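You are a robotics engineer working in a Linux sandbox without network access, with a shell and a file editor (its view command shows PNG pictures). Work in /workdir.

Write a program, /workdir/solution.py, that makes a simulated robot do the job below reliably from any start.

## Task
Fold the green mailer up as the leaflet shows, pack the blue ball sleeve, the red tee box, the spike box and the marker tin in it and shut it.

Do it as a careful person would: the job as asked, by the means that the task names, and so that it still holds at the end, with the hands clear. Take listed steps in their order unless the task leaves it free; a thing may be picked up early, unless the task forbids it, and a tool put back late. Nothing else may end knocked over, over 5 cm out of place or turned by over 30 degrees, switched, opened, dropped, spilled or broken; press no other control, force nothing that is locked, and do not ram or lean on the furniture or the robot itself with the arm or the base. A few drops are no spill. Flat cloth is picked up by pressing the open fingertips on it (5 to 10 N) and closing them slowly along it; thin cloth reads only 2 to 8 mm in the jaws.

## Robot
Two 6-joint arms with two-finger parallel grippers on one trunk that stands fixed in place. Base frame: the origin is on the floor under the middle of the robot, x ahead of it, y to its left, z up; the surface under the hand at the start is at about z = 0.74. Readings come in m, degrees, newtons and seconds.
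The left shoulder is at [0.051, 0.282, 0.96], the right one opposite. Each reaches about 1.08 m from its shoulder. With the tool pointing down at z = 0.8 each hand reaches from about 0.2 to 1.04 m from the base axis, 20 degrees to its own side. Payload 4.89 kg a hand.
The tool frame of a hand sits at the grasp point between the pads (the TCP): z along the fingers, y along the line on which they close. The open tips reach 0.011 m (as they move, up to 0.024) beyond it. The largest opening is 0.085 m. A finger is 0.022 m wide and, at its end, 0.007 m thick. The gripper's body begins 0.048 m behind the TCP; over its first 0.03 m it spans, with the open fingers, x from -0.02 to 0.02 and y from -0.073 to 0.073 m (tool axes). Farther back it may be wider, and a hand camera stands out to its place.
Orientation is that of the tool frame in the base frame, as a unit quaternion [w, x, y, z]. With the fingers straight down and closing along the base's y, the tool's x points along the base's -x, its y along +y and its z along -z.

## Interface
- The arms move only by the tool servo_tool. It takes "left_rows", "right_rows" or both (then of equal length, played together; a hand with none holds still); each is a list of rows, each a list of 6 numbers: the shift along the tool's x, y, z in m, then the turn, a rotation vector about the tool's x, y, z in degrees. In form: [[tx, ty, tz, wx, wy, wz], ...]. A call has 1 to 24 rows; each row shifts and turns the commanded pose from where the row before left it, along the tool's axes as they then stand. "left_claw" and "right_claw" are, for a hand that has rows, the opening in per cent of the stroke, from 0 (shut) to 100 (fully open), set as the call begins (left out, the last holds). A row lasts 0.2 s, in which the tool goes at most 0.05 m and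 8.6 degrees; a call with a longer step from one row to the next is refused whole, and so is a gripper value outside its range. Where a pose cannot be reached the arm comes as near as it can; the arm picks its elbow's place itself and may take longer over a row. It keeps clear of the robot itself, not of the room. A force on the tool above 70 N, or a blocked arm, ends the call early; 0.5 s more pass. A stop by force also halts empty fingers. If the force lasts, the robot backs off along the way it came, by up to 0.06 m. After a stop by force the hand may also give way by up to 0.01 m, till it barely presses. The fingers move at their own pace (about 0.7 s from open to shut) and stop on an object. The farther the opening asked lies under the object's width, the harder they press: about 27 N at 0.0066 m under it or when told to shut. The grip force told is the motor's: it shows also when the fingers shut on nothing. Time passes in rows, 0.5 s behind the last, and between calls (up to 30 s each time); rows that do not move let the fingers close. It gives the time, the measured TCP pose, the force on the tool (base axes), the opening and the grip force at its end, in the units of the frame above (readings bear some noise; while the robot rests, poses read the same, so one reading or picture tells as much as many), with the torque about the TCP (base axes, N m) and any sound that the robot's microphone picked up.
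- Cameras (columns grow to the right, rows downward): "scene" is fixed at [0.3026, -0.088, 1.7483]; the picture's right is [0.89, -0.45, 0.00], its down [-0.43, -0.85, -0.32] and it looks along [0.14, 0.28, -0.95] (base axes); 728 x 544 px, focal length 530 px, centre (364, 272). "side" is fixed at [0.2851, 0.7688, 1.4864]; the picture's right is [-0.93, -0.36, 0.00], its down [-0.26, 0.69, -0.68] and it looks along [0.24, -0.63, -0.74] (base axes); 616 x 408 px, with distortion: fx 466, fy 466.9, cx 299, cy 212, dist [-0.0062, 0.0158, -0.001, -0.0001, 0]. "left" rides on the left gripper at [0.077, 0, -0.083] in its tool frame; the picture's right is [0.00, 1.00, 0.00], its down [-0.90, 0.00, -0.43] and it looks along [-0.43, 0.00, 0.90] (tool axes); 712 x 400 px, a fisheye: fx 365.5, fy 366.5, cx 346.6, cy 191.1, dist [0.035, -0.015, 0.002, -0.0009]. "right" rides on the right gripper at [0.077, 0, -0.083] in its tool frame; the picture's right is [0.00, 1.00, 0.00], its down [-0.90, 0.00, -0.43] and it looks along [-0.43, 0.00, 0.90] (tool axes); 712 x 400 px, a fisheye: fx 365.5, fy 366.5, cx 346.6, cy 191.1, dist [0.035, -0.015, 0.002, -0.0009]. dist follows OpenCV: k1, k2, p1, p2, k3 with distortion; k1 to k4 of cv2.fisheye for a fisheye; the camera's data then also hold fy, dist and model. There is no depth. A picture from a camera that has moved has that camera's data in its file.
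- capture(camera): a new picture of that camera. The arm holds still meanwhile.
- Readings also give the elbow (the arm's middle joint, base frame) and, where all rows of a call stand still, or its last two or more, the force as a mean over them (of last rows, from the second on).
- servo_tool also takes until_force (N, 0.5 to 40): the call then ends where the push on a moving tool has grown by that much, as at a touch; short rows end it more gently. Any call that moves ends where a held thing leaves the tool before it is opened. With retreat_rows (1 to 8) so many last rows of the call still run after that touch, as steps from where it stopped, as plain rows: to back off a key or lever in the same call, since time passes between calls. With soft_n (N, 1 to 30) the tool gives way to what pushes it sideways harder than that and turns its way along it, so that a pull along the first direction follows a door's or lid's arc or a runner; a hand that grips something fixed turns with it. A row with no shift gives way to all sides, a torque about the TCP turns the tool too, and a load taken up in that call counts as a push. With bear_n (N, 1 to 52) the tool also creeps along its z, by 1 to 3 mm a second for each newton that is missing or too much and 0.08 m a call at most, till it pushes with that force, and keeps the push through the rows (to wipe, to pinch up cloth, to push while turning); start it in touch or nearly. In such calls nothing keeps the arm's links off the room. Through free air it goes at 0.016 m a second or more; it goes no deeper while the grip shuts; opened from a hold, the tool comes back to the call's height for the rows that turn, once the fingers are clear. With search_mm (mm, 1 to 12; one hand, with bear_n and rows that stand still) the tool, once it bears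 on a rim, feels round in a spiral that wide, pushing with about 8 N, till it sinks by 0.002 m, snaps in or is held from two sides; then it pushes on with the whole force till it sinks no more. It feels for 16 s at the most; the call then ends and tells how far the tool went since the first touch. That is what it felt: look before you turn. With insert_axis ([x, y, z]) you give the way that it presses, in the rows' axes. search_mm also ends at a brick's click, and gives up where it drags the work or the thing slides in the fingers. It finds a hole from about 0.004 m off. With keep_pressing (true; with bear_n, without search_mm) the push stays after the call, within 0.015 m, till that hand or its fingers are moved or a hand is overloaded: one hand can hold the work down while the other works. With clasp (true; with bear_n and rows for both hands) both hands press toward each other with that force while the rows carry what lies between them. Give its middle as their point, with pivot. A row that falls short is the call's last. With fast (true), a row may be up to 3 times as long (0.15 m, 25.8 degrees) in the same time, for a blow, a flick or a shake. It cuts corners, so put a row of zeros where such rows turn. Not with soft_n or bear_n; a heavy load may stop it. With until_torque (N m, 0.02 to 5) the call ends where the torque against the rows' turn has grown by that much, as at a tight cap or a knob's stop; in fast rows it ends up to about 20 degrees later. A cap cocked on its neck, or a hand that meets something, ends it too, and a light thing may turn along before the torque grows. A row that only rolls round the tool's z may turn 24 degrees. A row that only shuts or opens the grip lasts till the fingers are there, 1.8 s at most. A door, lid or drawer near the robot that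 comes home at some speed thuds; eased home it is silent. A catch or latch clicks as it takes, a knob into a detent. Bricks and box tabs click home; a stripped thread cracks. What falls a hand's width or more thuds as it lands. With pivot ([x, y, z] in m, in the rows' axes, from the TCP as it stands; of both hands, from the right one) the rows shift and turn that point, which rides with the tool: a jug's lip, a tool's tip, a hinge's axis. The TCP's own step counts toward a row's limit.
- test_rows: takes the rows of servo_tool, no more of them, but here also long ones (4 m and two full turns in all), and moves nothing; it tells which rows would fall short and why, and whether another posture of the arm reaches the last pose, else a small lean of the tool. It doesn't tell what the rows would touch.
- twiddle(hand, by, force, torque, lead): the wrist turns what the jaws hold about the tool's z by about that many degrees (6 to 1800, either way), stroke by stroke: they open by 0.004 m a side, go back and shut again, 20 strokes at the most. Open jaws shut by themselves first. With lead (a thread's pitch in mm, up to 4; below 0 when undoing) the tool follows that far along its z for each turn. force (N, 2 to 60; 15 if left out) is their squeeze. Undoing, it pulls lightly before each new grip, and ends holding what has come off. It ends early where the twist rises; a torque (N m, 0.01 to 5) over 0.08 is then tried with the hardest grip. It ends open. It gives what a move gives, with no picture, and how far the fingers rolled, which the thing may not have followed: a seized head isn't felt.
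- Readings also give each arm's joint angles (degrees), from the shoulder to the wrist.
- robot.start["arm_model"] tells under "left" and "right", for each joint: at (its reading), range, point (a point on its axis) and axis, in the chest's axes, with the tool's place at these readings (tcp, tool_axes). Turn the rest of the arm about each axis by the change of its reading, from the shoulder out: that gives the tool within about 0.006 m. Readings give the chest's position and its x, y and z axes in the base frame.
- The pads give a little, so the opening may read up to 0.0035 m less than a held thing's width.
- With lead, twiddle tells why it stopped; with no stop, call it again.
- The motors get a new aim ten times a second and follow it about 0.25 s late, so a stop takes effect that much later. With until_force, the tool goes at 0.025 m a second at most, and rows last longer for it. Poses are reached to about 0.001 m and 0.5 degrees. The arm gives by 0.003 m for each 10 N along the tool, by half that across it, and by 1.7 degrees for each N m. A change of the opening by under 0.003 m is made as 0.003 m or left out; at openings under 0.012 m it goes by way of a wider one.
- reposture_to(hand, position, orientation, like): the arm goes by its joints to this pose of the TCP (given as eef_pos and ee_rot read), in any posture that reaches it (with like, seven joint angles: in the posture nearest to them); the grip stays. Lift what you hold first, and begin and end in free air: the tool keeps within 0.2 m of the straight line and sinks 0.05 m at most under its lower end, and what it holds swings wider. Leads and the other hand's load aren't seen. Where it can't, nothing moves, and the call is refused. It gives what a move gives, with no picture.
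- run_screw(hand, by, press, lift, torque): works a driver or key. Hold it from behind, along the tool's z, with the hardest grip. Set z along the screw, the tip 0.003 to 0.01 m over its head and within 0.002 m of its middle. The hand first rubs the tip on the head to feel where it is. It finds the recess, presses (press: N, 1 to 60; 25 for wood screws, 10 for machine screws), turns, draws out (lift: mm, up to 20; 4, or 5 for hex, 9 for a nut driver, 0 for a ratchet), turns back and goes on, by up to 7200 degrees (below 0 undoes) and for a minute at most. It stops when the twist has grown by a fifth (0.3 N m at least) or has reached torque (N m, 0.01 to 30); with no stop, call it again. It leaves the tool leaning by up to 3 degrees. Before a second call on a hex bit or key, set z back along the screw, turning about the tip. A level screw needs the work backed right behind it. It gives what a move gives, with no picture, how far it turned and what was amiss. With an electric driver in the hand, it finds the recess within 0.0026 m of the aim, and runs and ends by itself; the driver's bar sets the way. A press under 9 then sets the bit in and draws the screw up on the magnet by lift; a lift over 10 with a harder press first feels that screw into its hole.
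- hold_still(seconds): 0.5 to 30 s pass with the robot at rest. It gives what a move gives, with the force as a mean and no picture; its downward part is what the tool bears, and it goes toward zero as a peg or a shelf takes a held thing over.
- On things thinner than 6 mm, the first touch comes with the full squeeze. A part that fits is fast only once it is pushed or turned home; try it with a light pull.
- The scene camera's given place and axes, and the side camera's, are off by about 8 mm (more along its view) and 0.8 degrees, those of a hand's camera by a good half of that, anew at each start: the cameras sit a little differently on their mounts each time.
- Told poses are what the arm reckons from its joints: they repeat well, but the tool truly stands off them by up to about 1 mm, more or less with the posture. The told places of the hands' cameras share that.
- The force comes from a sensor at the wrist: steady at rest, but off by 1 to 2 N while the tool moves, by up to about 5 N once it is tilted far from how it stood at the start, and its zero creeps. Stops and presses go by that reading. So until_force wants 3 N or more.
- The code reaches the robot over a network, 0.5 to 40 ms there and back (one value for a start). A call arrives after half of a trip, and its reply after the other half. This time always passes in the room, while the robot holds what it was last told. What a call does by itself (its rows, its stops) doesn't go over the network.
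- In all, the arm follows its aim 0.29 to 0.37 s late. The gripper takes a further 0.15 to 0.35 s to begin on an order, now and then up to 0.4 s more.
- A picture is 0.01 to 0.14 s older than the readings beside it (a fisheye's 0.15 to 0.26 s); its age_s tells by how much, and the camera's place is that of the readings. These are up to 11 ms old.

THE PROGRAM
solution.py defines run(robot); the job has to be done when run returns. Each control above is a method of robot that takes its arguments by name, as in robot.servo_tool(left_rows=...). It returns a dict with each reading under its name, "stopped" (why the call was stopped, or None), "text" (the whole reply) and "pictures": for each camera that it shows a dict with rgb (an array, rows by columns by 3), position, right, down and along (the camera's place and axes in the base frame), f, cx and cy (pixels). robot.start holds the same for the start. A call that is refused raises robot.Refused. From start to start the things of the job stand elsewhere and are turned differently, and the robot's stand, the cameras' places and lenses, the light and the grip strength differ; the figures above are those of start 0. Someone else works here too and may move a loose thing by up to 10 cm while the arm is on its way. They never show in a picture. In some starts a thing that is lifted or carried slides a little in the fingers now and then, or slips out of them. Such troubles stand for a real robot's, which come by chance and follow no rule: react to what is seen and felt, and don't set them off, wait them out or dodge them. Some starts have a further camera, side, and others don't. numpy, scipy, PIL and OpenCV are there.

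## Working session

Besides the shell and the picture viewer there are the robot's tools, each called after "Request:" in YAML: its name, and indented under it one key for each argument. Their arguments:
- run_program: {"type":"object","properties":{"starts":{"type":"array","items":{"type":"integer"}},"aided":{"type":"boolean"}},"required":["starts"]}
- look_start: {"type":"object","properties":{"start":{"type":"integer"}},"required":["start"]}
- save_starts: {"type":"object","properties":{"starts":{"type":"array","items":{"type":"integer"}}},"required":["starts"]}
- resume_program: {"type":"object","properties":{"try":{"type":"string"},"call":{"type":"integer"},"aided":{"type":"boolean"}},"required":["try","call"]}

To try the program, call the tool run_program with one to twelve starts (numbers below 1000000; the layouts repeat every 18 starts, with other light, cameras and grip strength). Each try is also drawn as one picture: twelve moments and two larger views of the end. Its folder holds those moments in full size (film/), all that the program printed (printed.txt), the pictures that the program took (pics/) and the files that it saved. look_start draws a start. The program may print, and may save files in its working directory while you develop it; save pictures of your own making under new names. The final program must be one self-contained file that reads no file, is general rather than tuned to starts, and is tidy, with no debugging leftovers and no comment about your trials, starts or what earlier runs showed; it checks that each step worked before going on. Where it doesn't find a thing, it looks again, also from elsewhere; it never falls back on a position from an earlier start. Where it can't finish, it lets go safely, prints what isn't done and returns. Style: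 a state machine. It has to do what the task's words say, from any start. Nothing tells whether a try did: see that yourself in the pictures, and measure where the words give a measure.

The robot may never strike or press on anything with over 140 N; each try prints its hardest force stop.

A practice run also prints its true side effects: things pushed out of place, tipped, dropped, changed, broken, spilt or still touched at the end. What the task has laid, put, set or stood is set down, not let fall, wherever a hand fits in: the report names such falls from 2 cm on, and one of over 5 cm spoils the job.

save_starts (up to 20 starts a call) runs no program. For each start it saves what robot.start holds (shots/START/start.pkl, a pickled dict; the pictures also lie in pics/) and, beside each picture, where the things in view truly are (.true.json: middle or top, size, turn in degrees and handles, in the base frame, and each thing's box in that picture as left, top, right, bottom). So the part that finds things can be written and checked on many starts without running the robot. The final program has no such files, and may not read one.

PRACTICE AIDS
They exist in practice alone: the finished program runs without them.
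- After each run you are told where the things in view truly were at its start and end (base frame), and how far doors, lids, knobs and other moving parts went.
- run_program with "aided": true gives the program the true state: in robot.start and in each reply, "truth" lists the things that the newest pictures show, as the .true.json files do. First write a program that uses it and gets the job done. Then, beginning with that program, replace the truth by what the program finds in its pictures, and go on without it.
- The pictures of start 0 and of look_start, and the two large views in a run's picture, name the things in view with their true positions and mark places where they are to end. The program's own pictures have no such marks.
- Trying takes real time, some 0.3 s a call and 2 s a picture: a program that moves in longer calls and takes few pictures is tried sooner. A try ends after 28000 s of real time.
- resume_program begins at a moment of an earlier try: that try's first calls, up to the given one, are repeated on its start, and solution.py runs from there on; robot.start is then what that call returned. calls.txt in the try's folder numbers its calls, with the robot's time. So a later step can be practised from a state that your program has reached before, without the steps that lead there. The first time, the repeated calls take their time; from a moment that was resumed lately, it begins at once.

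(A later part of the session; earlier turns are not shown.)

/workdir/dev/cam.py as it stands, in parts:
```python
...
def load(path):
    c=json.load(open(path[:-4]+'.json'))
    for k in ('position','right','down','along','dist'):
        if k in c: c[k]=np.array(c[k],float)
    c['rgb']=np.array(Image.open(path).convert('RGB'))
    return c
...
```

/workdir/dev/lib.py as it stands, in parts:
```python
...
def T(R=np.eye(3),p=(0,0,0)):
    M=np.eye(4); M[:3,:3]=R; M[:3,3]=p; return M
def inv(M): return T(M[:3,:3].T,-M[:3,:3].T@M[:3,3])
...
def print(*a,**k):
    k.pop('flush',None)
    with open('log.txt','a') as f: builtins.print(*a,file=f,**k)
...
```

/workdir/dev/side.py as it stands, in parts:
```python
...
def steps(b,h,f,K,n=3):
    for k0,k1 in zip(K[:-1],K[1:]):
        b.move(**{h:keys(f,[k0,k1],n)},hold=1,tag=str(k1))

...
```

View /workdir/v/a.png

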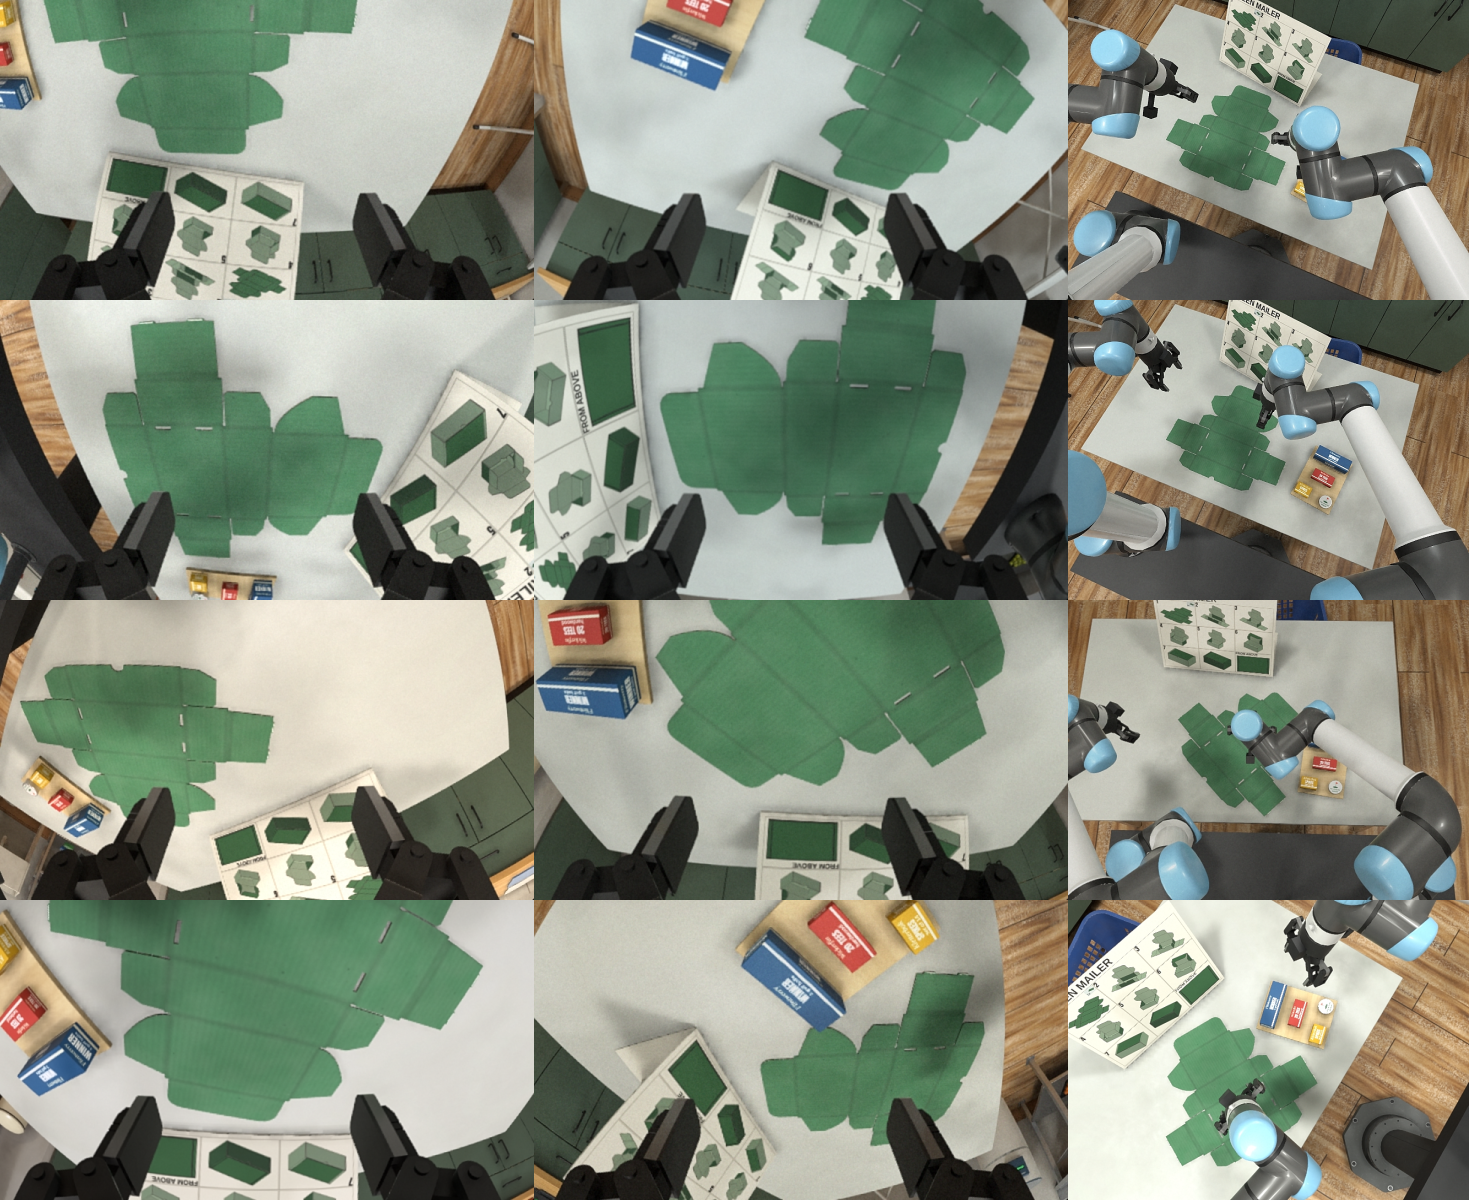

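```bash
mkdir -p /workdir/src; cd /workdir/src; cat > p0_head.py <<'E'
"""Fold the green mailer, pack the four prizes in it and shut it.

Lengths are in mm and angles in degrees. The mailer's frame lies on the table under the middle
of its floor: u to the right, v toward the lid, z up. A hand's poses are written for the right
hand in that frame and mirrored for the left, so u always grows toward the hand's own side.
"""
import copy
from dataclasses import dataclass, field

import cv2
import numpy as np
from scipy.ndimage import map_coordinates
from scipy.spatial.transform import Rotation

LEFT, RIGHT = -1, 1
HAND = {LEFT: "left", RIGHT: "right"}
TABLE_Z = 740.0


class Failed(Exception):
    """A step did not work."""


# ------------------------------------------------------------------ rigid motions

def turn(axis, angle):
    axis = np.asarray(axis, float)
    return cv2.Rodrigues(axis / np.linalg.norm(axis) * np.radians(angle))[0]


def pose(rotation=np.eye(3), position=(0, 0, 0)):
    matrix = np.eye(4)
    matrix[:3, :3], matrix[:3, 3] = rotation, position
    return matrix


def inverse(a):
    return pose(a[:3, :3].T, -a[:3, :3].T @ a[:3, 3])


def apply(a, points):
    return np.asarray(points, float) @ a[:3, :3].T + a[:3, 3]


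def shifted(a, du=0.0, dv=0.0, dz=0.0):
    return pose(position=(du, dv, dz)) @ a


def hinged(axis, angle, point):
    rotation = turn(axis, angle)
    return pose(rotation, point - rotation @ point)


def on_table(x, y, yaw):
    return pose(turn((0, 0, 1), yaw), (x, y, TABLE_Z))


def turn_between(a, b):
    return Rotation.from_matrix(a[:3, :3].T @ b[:3, :3]).as_rotvec()


def blend(a, b, share):
    rotation = a[:3, :3] @ cv2.Rodrigues(turn_between(a, b) * share)[0]
    return pose(rotation, a[:3, 3] + share * (b[:3, 3] - a[:3, 3]))


def heading(angle):
    return np.array([np.cos(np.radians(angle)), np.sin(np.radians(angle))])


def wrapped(angle, period=360.0):
    return (angle + period / 2) % period - period / 2


def sweep(function, keys, steps):
    """The function's values at so many steps between each two keys, the first key left out."""
    keys = np.array(keys, float).reshape(len(keys), -1)
    return [function(*(a + (b - a) * k / steps))
            for a, b in zip(keys, keys[1:]) for k in range(1, steps + 1)]


def lookup(table, key):
    table = np.array(table, float)
    return [np.interp(key, table[:, 0], column) for column in table.T[1:]]


E
cat > p1_model.py <<'E'
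# ------------------------------------------------------------------ the mailer

CARD = 3.0
HALF_WIDTH, HALF_DEPTH = 100.5, 56.5
FRONT, BACK, LID, TUCK = 65.0, 66.5, 110.0, 60.0
OUTER, RIM, INNER = 67.5, 7.0, 65.5


def rectangle(u0, u1, v0, v1):
    return [(u0, v0), (u1, v0), (u1, v1), (u0, v1)]


def make_panels():
    """name: (parent, a point of its crease, the way outward from it, outline on the flat blank)."""
    ear = [(97.5, 59.5), (149, 59.5), (149, 104), (124, 118), (97.5, 120)]
    wing = [(90, 125), (104, 129), (118, 138), (132, 152), (146, 173), (146, 205), (90, 226)]
    tuck = [(84.5, 233), (84.5, 275), (79, 287), (67, 292)]
    panels = {
        "floor": (None, None, None, rectangle(-100.5, 100.5, -56.5, 56.5)),
        "front": ("floor", (0, -56.5), (0, -1), rectangle(-97.5, 97.5, -121.5, -56.5)),
        "back": ("floor", (0, 56.5), (0, 1), rectangle(-97.5, 97.5, 56.5, 123)),
        "lid": ("back", (0, 123), (0, 1), rectangle(-90, 90, 123, 233)),
        "tuck": ("lid", (0, 233), (0, 1), tuck + [(-u, v) for u, v in tuck[::-1]]),
    }
    for side, hand in HAND.items():
        for name, parent, crease, outline in (
                ("back ear", "back", 97.5, ear),
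                ("front ear", "front", 97.5, [(u, -v) for u, v in ear[::-1]]),
                ("wing", "lid", 90, wing),
                ("outer", "floor", 100.5, rectangle(100.5, 168, -57.5, 57.5)),
                ("rim", f"{hand} outer", 168, rectangle(168, 175, -56, 56)),
                ("inner", f"{hand} rim", 175, [(175, -54), (237.5, -50.5), (237.5, 50.5), (175, 54)])):
            panels[f"{hand} {name}"] = (parent, (side * crease, 0), (side, 0),
                                        [(side * u, v) for u, v in outline][::side])
    return panels


PANELS = make_panels()


def panel_frames(folds):
    """Where each panel's middle plane lies in the mailer's frame.

    The fold "tilt" raises the floor about the back crease and leaves the back wall where it is.
    """
    frames = {}
    for name, (parent, crease, outward, _) in PANELS.items():
        if parent is None:
            frames[name] = pose(position=(0, 0, CARD / 2)) @ hinged(
                (-1, 0, 0), folds.get("tilt", 0), np.array([0, HALF_DEPTH, 0]))
        else:
            angle = folds.get(name, 0) + (folds.get("tilt", 0) if name == "back" else 0)
            frames[name] = frames[parent] @ hinged((outward[1], -outward[0], 0), angle, np.array([*crease, 0]))
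    return frames


def outline_samples(outline, spacing=5.0):
    """Points along an outline, with the directions along it and out of it."""
    points, tangents = [], []
    for a, b in zip(outline, outline[1:] + outline[:1]):
        a, b = np.array([*a, 0.0]), np.array([*b, 0.0])
        length = np.linalg.norm(b - a)
        count = max(1, round(length / spacing))
        points += [a + (b - a) * (k + 0.5) / count for k in range(count)]
        tangents += [(b - a) / length] * count
    return np.array(points), np.array(tangents), np.cross(tangents, (0, 0, 1))


EDGES = {name: outline_samples(panel[3]) for name, panel in PANELS.items()}


@dataclass
class Mailer:
    x: float
    y: float
    yaw: float
    folds: dict = field(default_factory=dict)

    @property
    def frame(self):
        return on_table(self.x, self.y, self.yaw)

    def frames(self):
        frame = self.frame
        return {name: frame @ panel for name, panel in panel_frames(self.folds).items()}

    def changed(self, names, steps):
        """A copy with these of x, y, yaw and the folds changed by the steps."""
        other = Mailer(self.x, self.y, self.yaw, dict(self.folds))
        for name, step in zip(names, steps):
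            if name in ("x", "y", "yaw"):
                setattr(other, name, getattr(other, name) + step)
            else:
                other.folds[name] = other.folds.get(name, 0) + step
        return other


def along_chain(lengths, angles, distance=None, off=0.0):
    """(outward, up) from the first crease to a point of a chain of panels, and its slope there.

    The point lies `off` outside the middle plane and `distance` along the chain (default: its end).
    """
    point, slope = np.array([0, CARD / 2]), 0.0
    distance = sum(lengths) if distance is None else distance
    for index, (length, angle) in enumerate(zip(lengths, angles)):
        slope += angle
        if distance <= length or index == len(lengths) - 1:
            return point + distance * heading(slope) + off * heading(slope - 90), slope
        point, distance = point + length * heading(slope), distance - length


E
cat > p2_arms.py <<'E'
# ------------------------------------------------------------------ the arms' shape

UPPER_ARM, FOREARM, WRIST_OFFSET, WRIST_DROP, WRIST_TO_TCP = 425.0, 392.2, 134.0, 100.0, 242.1
TIP_X, TIP_Y = 11.0, 7.0


def arm_shape(side, tools):
    """For tool poses in the base frame: spheres (centres, radii) that cover the arm, and its spare reach."""
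    x, z, tcp = tools[..., :3, 0], tools[..., :3, 2], tools[..., :3, 3]
    shoulder = np.array([60.0, -420.0 * side, 960.0])
    wrist = tcp - WRIST_TO_TCP * z
    radius = np.linalg.norm((wrist - shoulder)[..., :2], axis=-1)
    pan = np.arctan2(wrist[..., 1] - shoulder[1], wrist[..., 0] - shoulder[0])
    pan = pan - side * np.arcsin(np.minimum(1, WRIST_OFFSET / radius))
    ahead = np.stack([np.cos(pan), np.sin(pan), 0 * pan], -1)
    across = np.cross((0, 0, 1), ahead)
    link = np.cross(z, across)
    link /= np.linalg.norm(link, axis=-1, keepdims=True)
    knuckle, inward = wrist - WRIST_DROP * link, side * across
    out, up = ((knuckle - shoulder) * ahead).sum(-1), knuckle[..., 2] - shoulder[2]
    span = np.hypot(out, up)
    bend = np.arccos(np.clip((span ** 2 - UPPER_ARM ** 2 - FOREARM ** 2) / (2 * UPPER_ARM * FOREARM), -1, 1))
    lift = np.arctan2(out, up) - np.arctan2(FOREARM * np.sin(bend), UPPER_ARM + FOREARM * np.cos(bend))
    elbow = shoulder + UPPER_ARM * (np.sin(lift)[..., None] * ahead + np.cos(lift)[..., None] * (0, 0, 1))
    links = [(tcp - 105 * z, wrist - 25 * z, 5, 43), (wrist, knuckle - 15 * link, 3, 44),
             (knuckle, knuckle - 150 * inward, 4, 48), (knuckle - 127 * inward, elbow, 8, 48),
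             (elbow - 20 * inward, elbow + 160 * inward, 4, 65), (elbow + 138 * inward, shoulder + 138 * inward, 8, 60),
             (tcp - 90 * z + 77 * x, tcp - 90 * z + 77 * x, 1, 30)]
    centres = [a + (b - a) * share for a, b, count, _ in links for share in np.linspace(0, 1, count)]
    radii = [size for _, _, count, size in links for _ in range(count)]
    roll = np.degrees(np.arctan2((tools[..., :3, 1] * link).sum(-1), -(x * link).sum(-1)))
    spare = np.minimum(np.minimum(radius - 255, 812 - span), 3 * (172 - abs(roll)))
    return np.stack(centres, -2), np.array(radii, float), spare


# Spheres (x, y, z, radius) in the tool's frame that cover a gripper at any opening.
GRIPPER = np.array([(0, y, z, 26) for y in (-50, -25, 0, 25, 50) for z in (-70, -40)]
                   + [(0, y, 0, 18) for y in (-36, -12, 12, 36)], float)


def tip_reach(opening):
    """How far the fingertips stand beyond the TCP."""
    return np.sqrt(57.15 ** 2 - (opening / 2 - 5.4) ** 2) - 32.9


def attitude(camera=0.0, lean=0.0, toward=0.0):
    """Fingers down with the camera on the side `camera`; then the wrist leans toward `toward`."""
    return turn((*heading(toward + 90), 0), lean) @ turn((0, 0, 1), camera) @ np.diag([1.0, -1, -1])


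def tip_at(point, rotation, opening=0.0, at=(0, 0)):
    """The tool pose that puts the place `at` (tool x, y) of the fingertips' plane on the point."""
    return pose(rotation, np.array(point, float) - rotation @ (*at, tip_reach(opening)))


def tip_support(rotation, normal, opening=0.0):
    """How far the middle of the fingertips stands off a plane that their corner touches."""
    return abs(rotation[:, 0] @ normal) * TIP_X + abs(rotation[:, 1] @ normal) * (opening / 2 + TIP_Y)


E
cat > p3_vision.py <<'E'
# ------------------------------------------------------------------ pictures

class View:
    """One picture, with its camera's model and the parts of it that the robot hides."""

    def __init__(self, camera, picture, tools, mounts):
        self.camera, self.lens, self.mounts = camera, picture, mounts
        self.told = pose(np.array([picture[axis] for axis in ("right", "down", "along")]).T,
                         1000 * np.array(picture["position"]))
        self.shape = picture["rgb"].shape[:2]
        self.rgb = self.balanced(picture["rgb"].astype(np.float32))
        red, green, blue = cv2.split(self.rgb)
        self.green = np.maximum(0, np.minimum(green - 0.6 * red - 0.4 * blue, green - red))
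        self.hidden = self.robot_mask(tools)

    @staticmethod
    def balanced(rgb):
        """The picture scaled so that the pale table is grey at 200."""
        pixels = rgb[::4, ::4].reshape(-1, 3)
        pale = pixels[pixels.min(1) > 0.72 * pixels.max(1)]
        pale = pale[pale.sum(1) >= 0.75 * np.percentile(pale.sum(1), 95)] if len(pale) > 200 else pixels
        return rgb * (200 / np.maximum(np.median(pale, 0), 30)).astype(np.float32)

    @property
    def frame(self):
        fix = self.mounts.get(self.camera, np.zeros(6))
        return self.told @ pose(cv2.Rodrigues(np.radians(fix[3:]))[0], fix[:3])

    def project(self, points):
        x, y, z = np.moveaxis(apply(inverse(self.frame), points), -1, 0)
        model, k = self.lens.get("model"), self.lens.get("dist")
        if model == "fisheye":
            radius = np.hypot(x, y) + 1e-9
            angle = np.minimum(np.arctan2(radius, z), 1.6)
            scale = angle * np.polyval([*k[::-1], 1], angle ** 2) / radius
            a, b = x * scale, y * scale
        else:
            a, b = (np.clip(c / np.maximum(z, 1), -2, 2) for c in (x, y))
            if k is not None:
                square = a * a + b * b
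                gain = np.polyval([k[4], k[1], k[0], 1], np.minimum(square, 1.5))
                a, b = (a * gain + 2 * k[2] * a * b + k[3] * (square + 2 * a * a),
                        b * gain + 2 * k[3] * a * b + k[2] * (square + 2 * b * b))
        return np.stack([self.lens["cx"] + self.lens["f"] * a,
                         self.lens["cy"] + self.lens.get("fy", self.lens["f"]) * b], -1)

    def robot_mask(self, tools):
        mask = np.zeros(self.shape, np.uint8)
        for side, tool in tools.items():
            if self.camera == HAND[side]:
                dark = cv2.morphologyEx((self.rgb.max(2) < 62).astype(np.uint8), cv2.MORPH_OPEN, np.ones((5, 5)))
                mask |= cv2.dilate(dark & (self.green < 9), np.ones((15, 15)))
                continue
            centres, radii, _ = arm_shape(side, tool)
            centres, radii = np.vstack([centres, apply(tool, GRIPPER[:, :3])]), np.r_[radii * 1.2, GRIPPER[:, 3]]
            local = apply(inverse(self.frame), centres)
            for pixel, place, radius in zip(self.project(centres), local, radii):
                if place[2] > radius:
                    size = self.lens["f"] * radius * np.linalg.norm(place) / place[2] ** 2
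                    size = size * (place[2] / np.linalg.norm(place)) ** 1.5 if self.camera in HAND.values() else size
                    cv2.circle(mask, (int(pixel[0]), int(pixel[1])), int(size) + 2, 1, -1)
        return mask

    def read(self, image, pixels, outside=0.0, order=1):
        return map_coordinates(image, [pixels[..., 1], pixels[..., 0]], order=order, cval=outside)

    def sees(self, pixels):
        return self.read(self.hidden, pixels, outside=1, order=0) == 0

    def silhouette(self, outlines):
        mask = np.zeros(self.shape, np.uint8)
        for points in outlines:
            cv2.fillPoly(mask, [np.round(self.project(points) * 16).astype(np.int32)], 1, shift=4)
        return mask

    def normals(self, points, tangents, outward):
        """The pixels of points on an edge, and the edge's outward normals in the picture."""
        pixels = self.project(points)
        along = self.project(points + tangents) - pixels
        normals = along[:, ::-1] * (1, -1) / (np.linalg.norm(along, axis=1, keepdims=True) + 1e-9)
        spread = ((self.project(points + outward) - pixels) * normals).sum(1)
        return pixels, normals * np.sign(spread)[:, None], abs(spread)

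    def find_edges(self, image, pixels, normals, reach, least):
        """How far along each normal the image drops to nearly nothing; NaN where it does not."""
        offsets = np.arange(-reach - 4, reach + 4.25, 0.5)
        profile = self.read(image, pixels[:, None] + offsets[:, None] * normals[:, None])
        smooth = cv2.blur(profile, (5, 1))
        inside, outside = smooth[:, 2:-14], smooth[:, 14:-2]
        drop = (inside - outside) * (outside < 0.45 * inside)
        best = (drop * (1 - 0.3 * abs(offsets[8:-8]) / reach)).argmax(1)
        rows = np.arange(len(pixels))
        high, low = inside[rows, best], outside[rows, best]
        window = profile[rows[:, None], best[:, None] + np.arange(2, 15)]
        share = np.clip((window - low[:, None]) / np.maximum(high - low, 1e-3)[:, None], 0.15, 0.85)
        found = offsets[best + 2] - 0.25 + 0.5 * ((share - 0.15) / 0.7).sum(1)
        return np.where(drop[rows, best] > least, found, np.nan)


def solve(residuals, count, priors, scale):
    """One robust Gauss-Newton step for `count` unknowns: (step, its standard errors)."""
    error = residuals(np.zeros(count))
    jacobian = np.stack([(residuals(0.05 * unit) - error) / 0.05 for unit in np.eye(count)], 1)
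    value, weight = priors
    step = np.zeros(count)
    for _ in range(6):
        trust = 1 / (1 + ((error + jacobian @ step) / scale) ** 2) ** 2 / PIXEL_NOISE ** 2
        normal = jacobian.T @ (trust[:, None] * jacobian) + np.diag(weight)
        step = -np.linalg.solve(normal, jacobian.T @ (trust * error) + weight * value)
    return step, np.sqrt(np.diag(np.linalg.inv(normal)))


PIXEL_NOISE = 1.5


# ------------------------------------------------------------------ finding the mailer

def facing_outlines(frames, eye):
    """For each panel, the outline of its face toward the eye, in the panel's own coordinates."""
    return {name: EDGES[name][0] + (0, 0, CARD / 2 * np.sign(apply(inverse(frame), eye)[2]))
            for name, frame in frames.items()}


def match_outline(view, mailer, reach):
    """Pair the mailer's expected outline with green edges: (panels, points, pixels, normals, number sought)."""
    frames = mailer.frames()
    faces = facing_outlines(frames, view.frame[:3, 3])
    placed = {name: apply(frames[name], face) for name, face in faces.items()}
    mask = view.silhouette(placed.values())
    directions = [np.vstack([EDGES[name][k] @ frames[name][:3, :3].T for name in faces]) for k in (1, 2)]
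    points = np.vstack(list(placed.values()))
    pixels, normals, spread = view.normals(points, *directions)
    keep = spread > 0.2 * view.lens["f"] / np.linalg.norm(points - view.frame[:3, 3], axis=1)
    for offset in (-4, 2, 5):
        probe = pixels + offset * normals
        keep &= view.sees(probe) & ((view.read(mask, probe, order=0) > 0) == (offset < 0))
    sought = np.flatnonzero(keep)
    offsets = view.find_edges(view.green, pixels[sought], normals[sought], reach, 9) if len(sought) else np.zeros(0)
    found, offsets = sought[np.isfinite(offsets)], offsets[np.isfinite(offsets)]
    panels = np.repeat(np.arange(len(faces)), [len(face) for face in faces.values()])
    return (panels[found], np.vstack(list(faces.values()))[found],
            pixels[found] + offsets[:, None] * normals[found], normals[found], len(sought))


def fit_mailer(views, mailer, folds=(), cameras=(), reaches=(14, 8, 4, 3)):
    """Fit the mailer's place, the given folds and the given cameras' mounts to the views.

    Gives the mailer, the share of its expected outline that was seen, and the standard errors.
    """
    names = ["x", "y", "yaw", *folds]
    mounts = views[0].mounts
    sigmas = np.r_[100, 100, 30, [12] * len(folds), np.tile([6, 6, 8, 0.8, 0.8, 0.8], len(cameras))]
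    total = np.r_[np.zeros(len(names)), *[mounts.get(camera, np.zeros(6)) for camera in cameras]]

    def moved(step):
        for index, camera in enumerate(cameras):
            mounts[camera] = (total + step)[len(names) + 6 * index:][:6]
        return mailer.changed(names, total + step)

    def residuals(step):
        frames = np.array(list(moved(step).frames().values()))
        errors = []
        for view, (panels, points, pixels, normals, _) in zip(views, matches):
            placed = np.einsum("nij,nj->ni", frames[panels, :3, :3], points) + frames[panels, :3, 3]
            errors.append(((view.project(placed) - pixels) * normals).sum(1))
        return np.concatenate(errors)

    for reach in reaches:
        matches = [match_outline(view, moved(0), reach) for view in views]
        step, errors = solve(residuals, len(total), (total, 1 / sigmas ** 2), reach / 2)
        total = total + step
    seen = (abs(residuals(0)) < 2).sum() / max(60, sum(match[4] for match in matches))
    return moved(0), seen, dict(zip(names, errors))


CELL = 4.0
GRID = np.stack(np.meshgrid(np.arange(40, 1300, CELL), np.arange(-760, 960, CELL), TABLE_Z, indexing="ij"), -1)[:, :, 0]


def cells(points):
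    """(column, row) in the table's map."""
    return (np.asarray(points)[..., 1::-1] - GRID[0, 0, 1::-1]) / CELL


def search_mailer(view, mailer, turns):
    """The place where the mailer's shadow, cast from the camera and turned by any of `turns`, is greenest."""
    pixels, eye = view.project(GRID), view.frame[:3, 3]
    score = (np.clip(view.read(view.green, pixels) / 12, 0, 2) - 1) * view.sees(pixels)
    best = (-np.inf, mailer)
    for angle in turns:
        turned = mailer.changed(["yaw"], [angle])
        shadow = np.zeros((181, 181), np.uint8)
        for name, frame in turned.frames().items():
            points = apply(frame, [(u, v, 0) for u, v in PANELS[name][3]])
            points = eye + (points - eye) * (TABLE_Z - eye[2]) / (points[:, 2:] - eye[2])
            cv2.fillPoly(shadow, [np.round(cells(points) - cells([turned.x, turned.y]) + 90).astype(np.int32)], 1)
        template = 2 * shadow.astype(np.float32) - cv2.dilate(shadow, np.ones((9, 9)))
        response = cv2.filter2D(score.astype(np.float32), -1, template, borderType=cv2.BORDER_CONSTANT)
        if response.max() > best[0]:
            x, y, _ = GRID[np.unravel_index(response.argmax(), response.shape)]
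            best = (response.max(), Mailer(x, y, wrapped(turned.yaw), turned.folds))
    return best[1]


E
cat > /workdir/dev/v0.py <<'E'
import pickle,time,glob,sys,json
for f in sorted(glob.glob('/workdir/src/p[0-3]*.py')): exec(compile(open(f).read(),f,'exec'))
from PIL import Image
np.set_printoptions(precision=2,suppress=True,linewidth=200)
def tools_of(r): return {s:pose(Rotation.from_quat(np.roll(r[h+'_ee_rot'],-1)).as_matrix(),1000*np.array(r[h+'_eef_pos'])) for s,h in HAND.items()}
TN={'back wall':'back','front wall':'front','lid':'lid','tuck flap':'tuck'}
for h in ('left','right'): TN.update({h+' lid wing':h+' wing',h+' back ear':h+' back ear',h+' front ear':h+' front ear',h+' outer wall':h+' outer',h+' wall top':h+' rim',h+' inner wall':h+' inner'})
def true_mailer(tr):
    t=tr['green mailer']; m=Mailer(t['centre'][0]*1000,t['centre'][1]*1000,t['yaw'],{v:tr['green mailer '+k]['now'] for k,v in TN.items() if 'green mailer '+k in tr})
    P=[];Q=[]
    for k,v in TN.items():
        if 'green mailer '+k in tr and ('wall' in k or k in('lid','tuck flap')) and 'pivot' in tr['green mailer '+k]:
            par,c,_,_=PANELS[v]; P.append((par,c)); Q.append(np.array(tr['green mailer '+k]['pivot'][:2])*1000)
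    P=[p for p in P]; 
    if P:
        F=panel_frames(m.folds); A=np.array([apply(F[par],[*c,0])[:2] for par,c in P]+[[0,0]]); B=np.array(Q+[[m.x,m.y]])
        ok=np.linalg.norm(apply(m.frame,np.c_[A,0*A[:,0]])[:,:2]-B,axis=1)<4
        A,B=A[ok],B[ok]
        if ok.sum()>3:
            a,b=A-A.mean(0),B-B.mean(0); yaw=np.degrees(np.arctan2((a[:,0]*b[:,1]-a[:,1]*b[:,0]).sum(),(a*b).sum()))
            c=B.mean(0)-turn((0,0,1),yaw)[:2,:2]@A.mean(0); m=Mailer(c[0],c[1],m.yaw+np.clip(wrapped(yaw-m.yaw),-.5,.5),m.folds)
    return m
def err(m,t):
    d=apply(inverse(t.frame),[m.x,m.y,740]); return np.array([d[0],d[1],wrapped(m.yaw-t.yaw)])
def overlay(v,m,reach=3):
    im=np.clip(v.rgb,0,255).astype(np.uint8).copy(); im[v.hidden>0]=im[v.hidden>0]//2+np.array([60,0,60],np.uint8)
    fr=m.frames()
    for n,f in facing_outlines(fr,v.frame[:3,3]).items():
        for p in v.project(apply(fr[n],f)): cv2.circle(im,tuple(np.round(p).astype(int)),0,(0,0,255),-1)
    for p in match_outline(v,m,reach)[2]: cv2.circle(im,tuple(np.round(p).astype(int)),1,(255,0,0),-1)
    return im
def sheet(ims,cols,h=400,path='/workdir/v/a.png'):
    w=int(h*712/400); out=[]
    for im in ims:
        s=min(h/im.shape[0],w/im.shape[1]); im=cv2.resize(im,None,fx=s,fy=s,interpolation=cv2.INTER_AREA); o=np.zeros((h,w,3),np.uint8); o[:im.shape[0],:im.shape[1]]=im[:h,:w]; out.append(o)
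    while len(out)%cols: out.append(0*out[0])
    Image.fromarray(np.vstack([np.hstack(out[i:i+cols]) for i in range(0,len(out),cols)])).save(path)
E
cat > /workdir/dev/v1.py <<'E'
exec(open('/workdir/dev/v0.py').read())
RES={}
ims=[]
for st in (8,9,15,28):
    mounts={}; V=[]
    for i in range(4):
        for c in ('scene','left','right'):
            d=pickle.load(open('/workdir/runs/046_start%d/v%d_%s.pkl'%(st,i,c),'rb')); V.append(View(c,d['pic'],tools_of(d['r']),mounts))
    t=true_mailer(d['truth']); t0=time.time()
    m=search_mailer(V[0],Mailer(500,200,0),range(0,360,4)); t1=time.time()
    print(st,'search',err(m,t),'%.1fs'%(t1-t0))
    m,seen,e=fit_mailer(V[:1],m); print('  scene only',err(m,t),seen)
    m,seen,e=fit_mailer(V,m,cameras=('scene','left','right'),reaches=(24,16,8,4,3)); print('  calibrated',err(m,t),'%.2f'%seen,np.array(list(e.values())),'%.1fs'%(time.time()-t1)); print('   ',*mounts.values())
    print('   single',*[err(fit_mailer([v],m)[0],m) for v in V[:9]])
    for v in V:
        if v.camera=='scene': continue
        pn,pts,px,nr,_=match_outline(v,m,4); fr=np.array(list(m.frames().values()))
        for k,p,q,n in zip(pn,pts,px,nr):
            name=list(PANELS)[k]; j=np.argmin(np.linalg.norm(EDGES[name][0][:,:2]-p[:2],axis=1)); o=EDGES[name][2][j]
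            a=v.project(apply(fr[k],p)); g=(v.project(apply(fr[k],p+o))-a)@n
            if g>0.7: RES.setdefault((name,j),[]).append((q-a)@n/g)
    if st in(8,28): ims+=[overlay(v,m) for v in V[3:6]]
for name in PANELS:
    print(name,' '.join('%.0f,%.0f:%.1f'%(*EDGES[name][0][j][:2],np.median(RES[name,j])) for j in range(len(EDGES[name][0])) if len(RES.get((name,j),[]))>4 and (j%3==0 or 'wing' in name or 'tuck' in name and j<20)))
sheet(ims,3,330)
E
python3 /workdir/dev/v1.py
```

```text
8 search [ 1.09 -4.78 -1.02] 0.5s
  scene only [ 1.98 -5.23 -1.06] 0.990909090909091
  calibrated [-0.65  0.8  -0.1 ] 0.97 [0.13 0.16 0.04] 0.3s
    [-1.45  1.38  4.86  0.57  0.04 -0.95] [ 1.05 -1.71 -0.8  -0.69 -0.29 -0.48] [ 3.43  1.68 -1.53  0.2  -0.28  0.06]
   single [-0.06  0.   -0.  ] [-0.76 -0.   -0.02] [-1.92  0.62 -0.04] [ 0.07  0.04 -0.02] [-0.89 -0.64 -0.25] [ 0.4  -0.6   0.25] [ 0.05  0.11 -0.04] [-1.93  0.7   0.28] [ 1.06 -0.15  0.05]
9 search [  8.61 -13.95   1.5 ] 0.5s
  scene only [  4.91 -11.6   -0.07] 0.9953488372093023
  calibrated [-2.26  1.33  0.18] 0.90 [0.16 0.17 0.05] 0.3s
    [-1.36 -3.16  2.76  0.61  0.16 -0.36] [-2.93  1.83  6.91  0.23  0.28 -0.39] [ 0.9   2.48  7.57 -0.55 -0.11 -0.08]
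   single [-0.09  0.   -0.03] [-6.49  4.52  0.19] [-4.16  0.25  0.25] [ 0.02 -0.13  0.03] [ 0.62 -0.07 -0.13] [ 0.48 -0.47  0.13] [ 0.05  0.03 -0.02] [-0.25 -0.99  0.27] [-2.12 -0.6  -0.54]
15 search [ 9.79 15.43  0.79] 0.5s
  scene only [ 6.64 15.81  0.06] 0.9814126394052045
  calibrated [-0.88 -0.48  0.06] 0.98 [0.13 0.14 0.04] 0.3s
    [-2.79  3.32 -9.64 -0.06 -0.55  0.11] [-0.66 -0.49 -2.13 -0.89 -0.18  0.24] [ 4.67 -1.19  2.98 -0.04 -0.49 -0.37]
   single [ 0.02 -0.1   0.03] [-0.81 -0.21  0.01] [-0.98 -2.12  0.27] [-0.03 -0.02 -0.  ] [-0.08  0.08 -0.  ] [-0.17 -0.54 -0.01] [ 0.23  0.01 -0.01] [-0.28 -1.05  0.2 ] [ 0.23  0.58 -0.1 ]
28 search [-13.22 -17.55   0.88] 0.5s
  scene only [-12.31 -16.79   0.8 ] 0.9895833333333334
  calibrated [ 0.94  1.87 -0.3 ] 0.95 [0.13 0.15 0.04] 0.3s
    [ 3.89 -4.06  2.99  0.94  0.07  1.07] [ 6.87  0.23  7.   -0.13 -0.41  0.74] [ 1.06 -1.15  4.55  0.28  0.1   0.32]
   single [-0.01 -0.1   0.04] [-1.18 -0.2  -0.02] [ 0.25  0.56 -0.  ] [ 0.13  0.04 -0.01] [-1.15 -0.49 -0.43] [-0.13 -0.51  0.01] [-0.12 -0.11 -0.05] [-3.85  0.3   0.35] [ 0.05 -0.14  0.02]
floor 
front -95,-122:0.4 -80,-122:0.4 -65,-122:0.5 -50,-122:0.5 -35,-122:0.4 -20,-122:0.4 10,-122:-0.4 25,-122:0.7 40,-122:0.5 55,-122:0.6 70,-122:0.5 85,-122:0.6
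back 98,120:0.3
lid 90,230:-0.2 -88,233:-0.8
tuck 84,236:-0.2 84,241:-0.2 84,246:-0.2 84,251:-0.1 84,257:-0.4 84,262:-0.1 84,267:-0.2 84,272:-0.8 84,277:-0.7 82,281:-0.7 80,285:-1.3 77,288:-1.8 73,290:-0.9 69,291:-0.3 65,292:-0.0 60,292:0.5 55,292:0.6 50,292:0.5 45,292:0.5 40,292:0.4 30,292:0.2 15,292:-0.0 0,292:0.1 -15,292:0.2 -30,292:0.1 -45,292:0.1 -60,292:0.0 -73,290:-0.2 -84,267:-0.6 -84,251:-0.4 -84,236:-0.4
left back ear -100,120:0.6 -116,119:0.6 -130,114:0.7 -143,108:0.6 -149,97:-0.2 -149,82:0.1 -149,67:-0.0
left front ear -149,-72:-0.1 -149,-87:-0.0 -149,-102:0.1 -139,-110:0.6 -126,-117:0.3 -111,-119:0.1
left wing -92,225:-0.7 -97,223:-0.6 -102,222:-0.6 -106,220:-0.5 -111,218:-0.5 -116,216:-0.3 -120,215:-0.4 -125,213:-0.3 -130,211:-0.3 -134,209:-0.4 -139,208:-0.1 -144,206:-0.1 -146,202:0.1 -146,197:0.2 -146,192:0.1 -146,186:0.2 -146,181:0.2 -146,176:0.3 -145,171:0.7 -142,167:0.7 -139,162:0.9 -136,158:0.4 -133,154:0.2 -130,150:0.1 -127,147:0.3 -123,143:0.3 -120,140:0.1 -116,136:0.2 -111,134:0.3 -106,130:0.1 -102,128:-0.0 -97,127:-0.1
left outer -161,58:0.1 -156,-58:-0.5
left rim -172,56:-2.5
left inner -177,54:-0.3 -192,53:-0.2 -206,52:-0.2 -221,51:-0.1 -235,51:0.0 -238,38:1.7 -238,23:2.1 -238,8:0.6 -238,-8:0.5 -238,-23:1.8 -238,-38:2.1 -235,-51:-0.5 -221,-51:-0.7 -206,-52:-0.7 -192,-53:-0.8 -177,-54:-1.1
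right back ear 149,72:-0.1 149,87:-0.1 149,102:-0.2 139,110:0.7 126,117:0.6 111,119:0.6
right front ear 100,-120:0.6 116,-119:0.2 130,-114:0.6 143,-108:0.6 149,-97:-0.3 149,-82:-0.4 149,-67:-0.4
right wing 97,127:-0.2 102,128:-0.1 106,130:0.0 111,134:0.4 116,136:0.2 120,140:0.3 123,143:0.3 127,147:0.5 130,150:0.1 133,154:0.2 136,158:0.6 139,162:0.7 142,167:0.7 145,171:0.7 146,176:0.3 146,181:0.2 146,186:0.5 146,192:0.5 146,197:0.3 146,202:0.5 144,206:0.2 139,208:0.1 134,209:-0.1 130,211:-0.2 125,213:-0.2 120,215:-0.2 116,216:-0.2 111,218:-0.4 106,220:-0.5 102,222:-0.7 97,223:-0.8 92,225:-1.1
right outer 161,-58:-0.1 156,58:0.3
right rim 172,-56:-2.6
right inner 177,-54:-0.8 192,-53:-0.6 206,-52:-0.4 238,-38:2.2 238,-23:1.8 238,-8:0.8 238,8:0.7 238,23:2.3 238,38:2.6 235,51:0.2 221,51:0.1 206,52:-0.1 192,53:-0.2 177,54:-0.4
```

View /workdir/v/a.png

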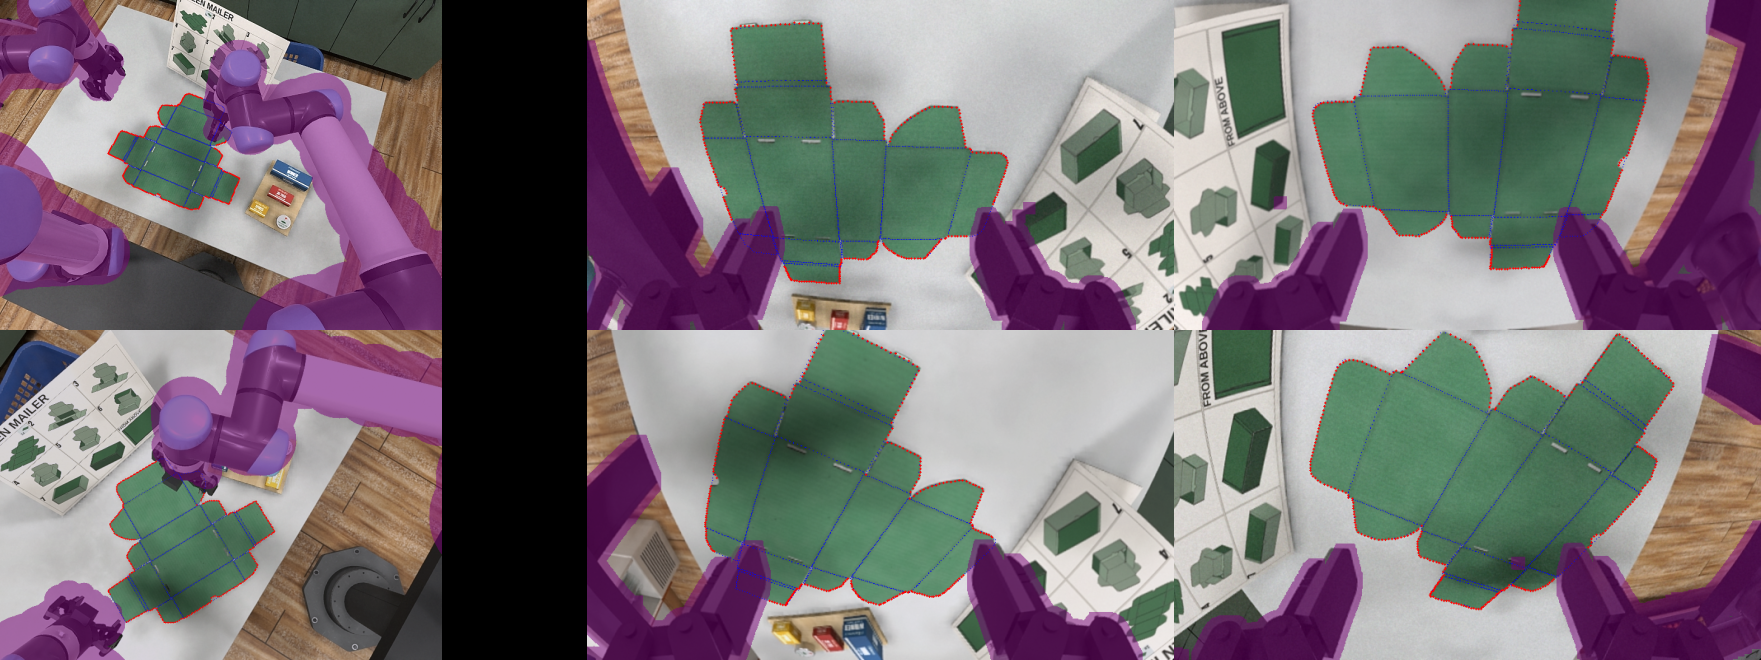

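```bash
cd /workdir/dev; cat > v2.py <<'E'
exec(open('/workdir/dev/v0.py').read())
ims=[]
for st,i,c in ((15,2,'right'),(28,3,'right'),(9,0,'right'),(9,1,'right'),(9,3,'right'),(15,1,'right'),(15,3,'right'),(28,1,'right'),(28,0,'right'),(8,3,'right'),(15,0,'right'),(8,1,'scene')):
    d=pickle.load(open('/workdir/runs/046_start%d/v%d_%s.pkl'%(st,i,c),'rb')); v=View(c,d['pic'],tools_of(d['r']),{})
    p=v.project(np.array(d['truth']['prize goods board']['centre'])*1000); 
    r=130 if c!='scene' else 65
    im=cv2.getRectSubPix(d['pic']['rgb'],(2*r,2*r),tuple(map(float,p))); 
    if 0<p[0]<712 and 30<p[1]<400: ims.append(cv2.resize(im,(390,390),interpolation=cv2.INTER_CUBIC))
for st in (0,4,6,12):
    s=pickle.load(open('/workdir/shots/%d/start.pkl'%st,'rb')); v=View('scene',s['pictures']['scene'],tools_of(s),{})
    t={x['name']:x for x in json.load(open('/workdir/shots/%d/pics/000_scene.true.json'%st))['things']}
    p=v.project(np.array(t['prize goods board']['centre'])*1000); ims.append(cv2.resize(cv2.getRectSubPix(s['pictures']['scene']['rgb'],(150,150),tuple(map(float,p))),(390,390),interpolation=cv2.INTER_CUBIC))
ims=ims[:8] if len(ims)>=8 else ims+[0*ims[0]]*(8-len(ims))
Image.fromarray(np.vstack([np.hstack(ims[:4]),np.hstack(ims[4:8])])).save('/workdir/v/a.png')
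E
python3 v2.py
```

```text
(no output)
```

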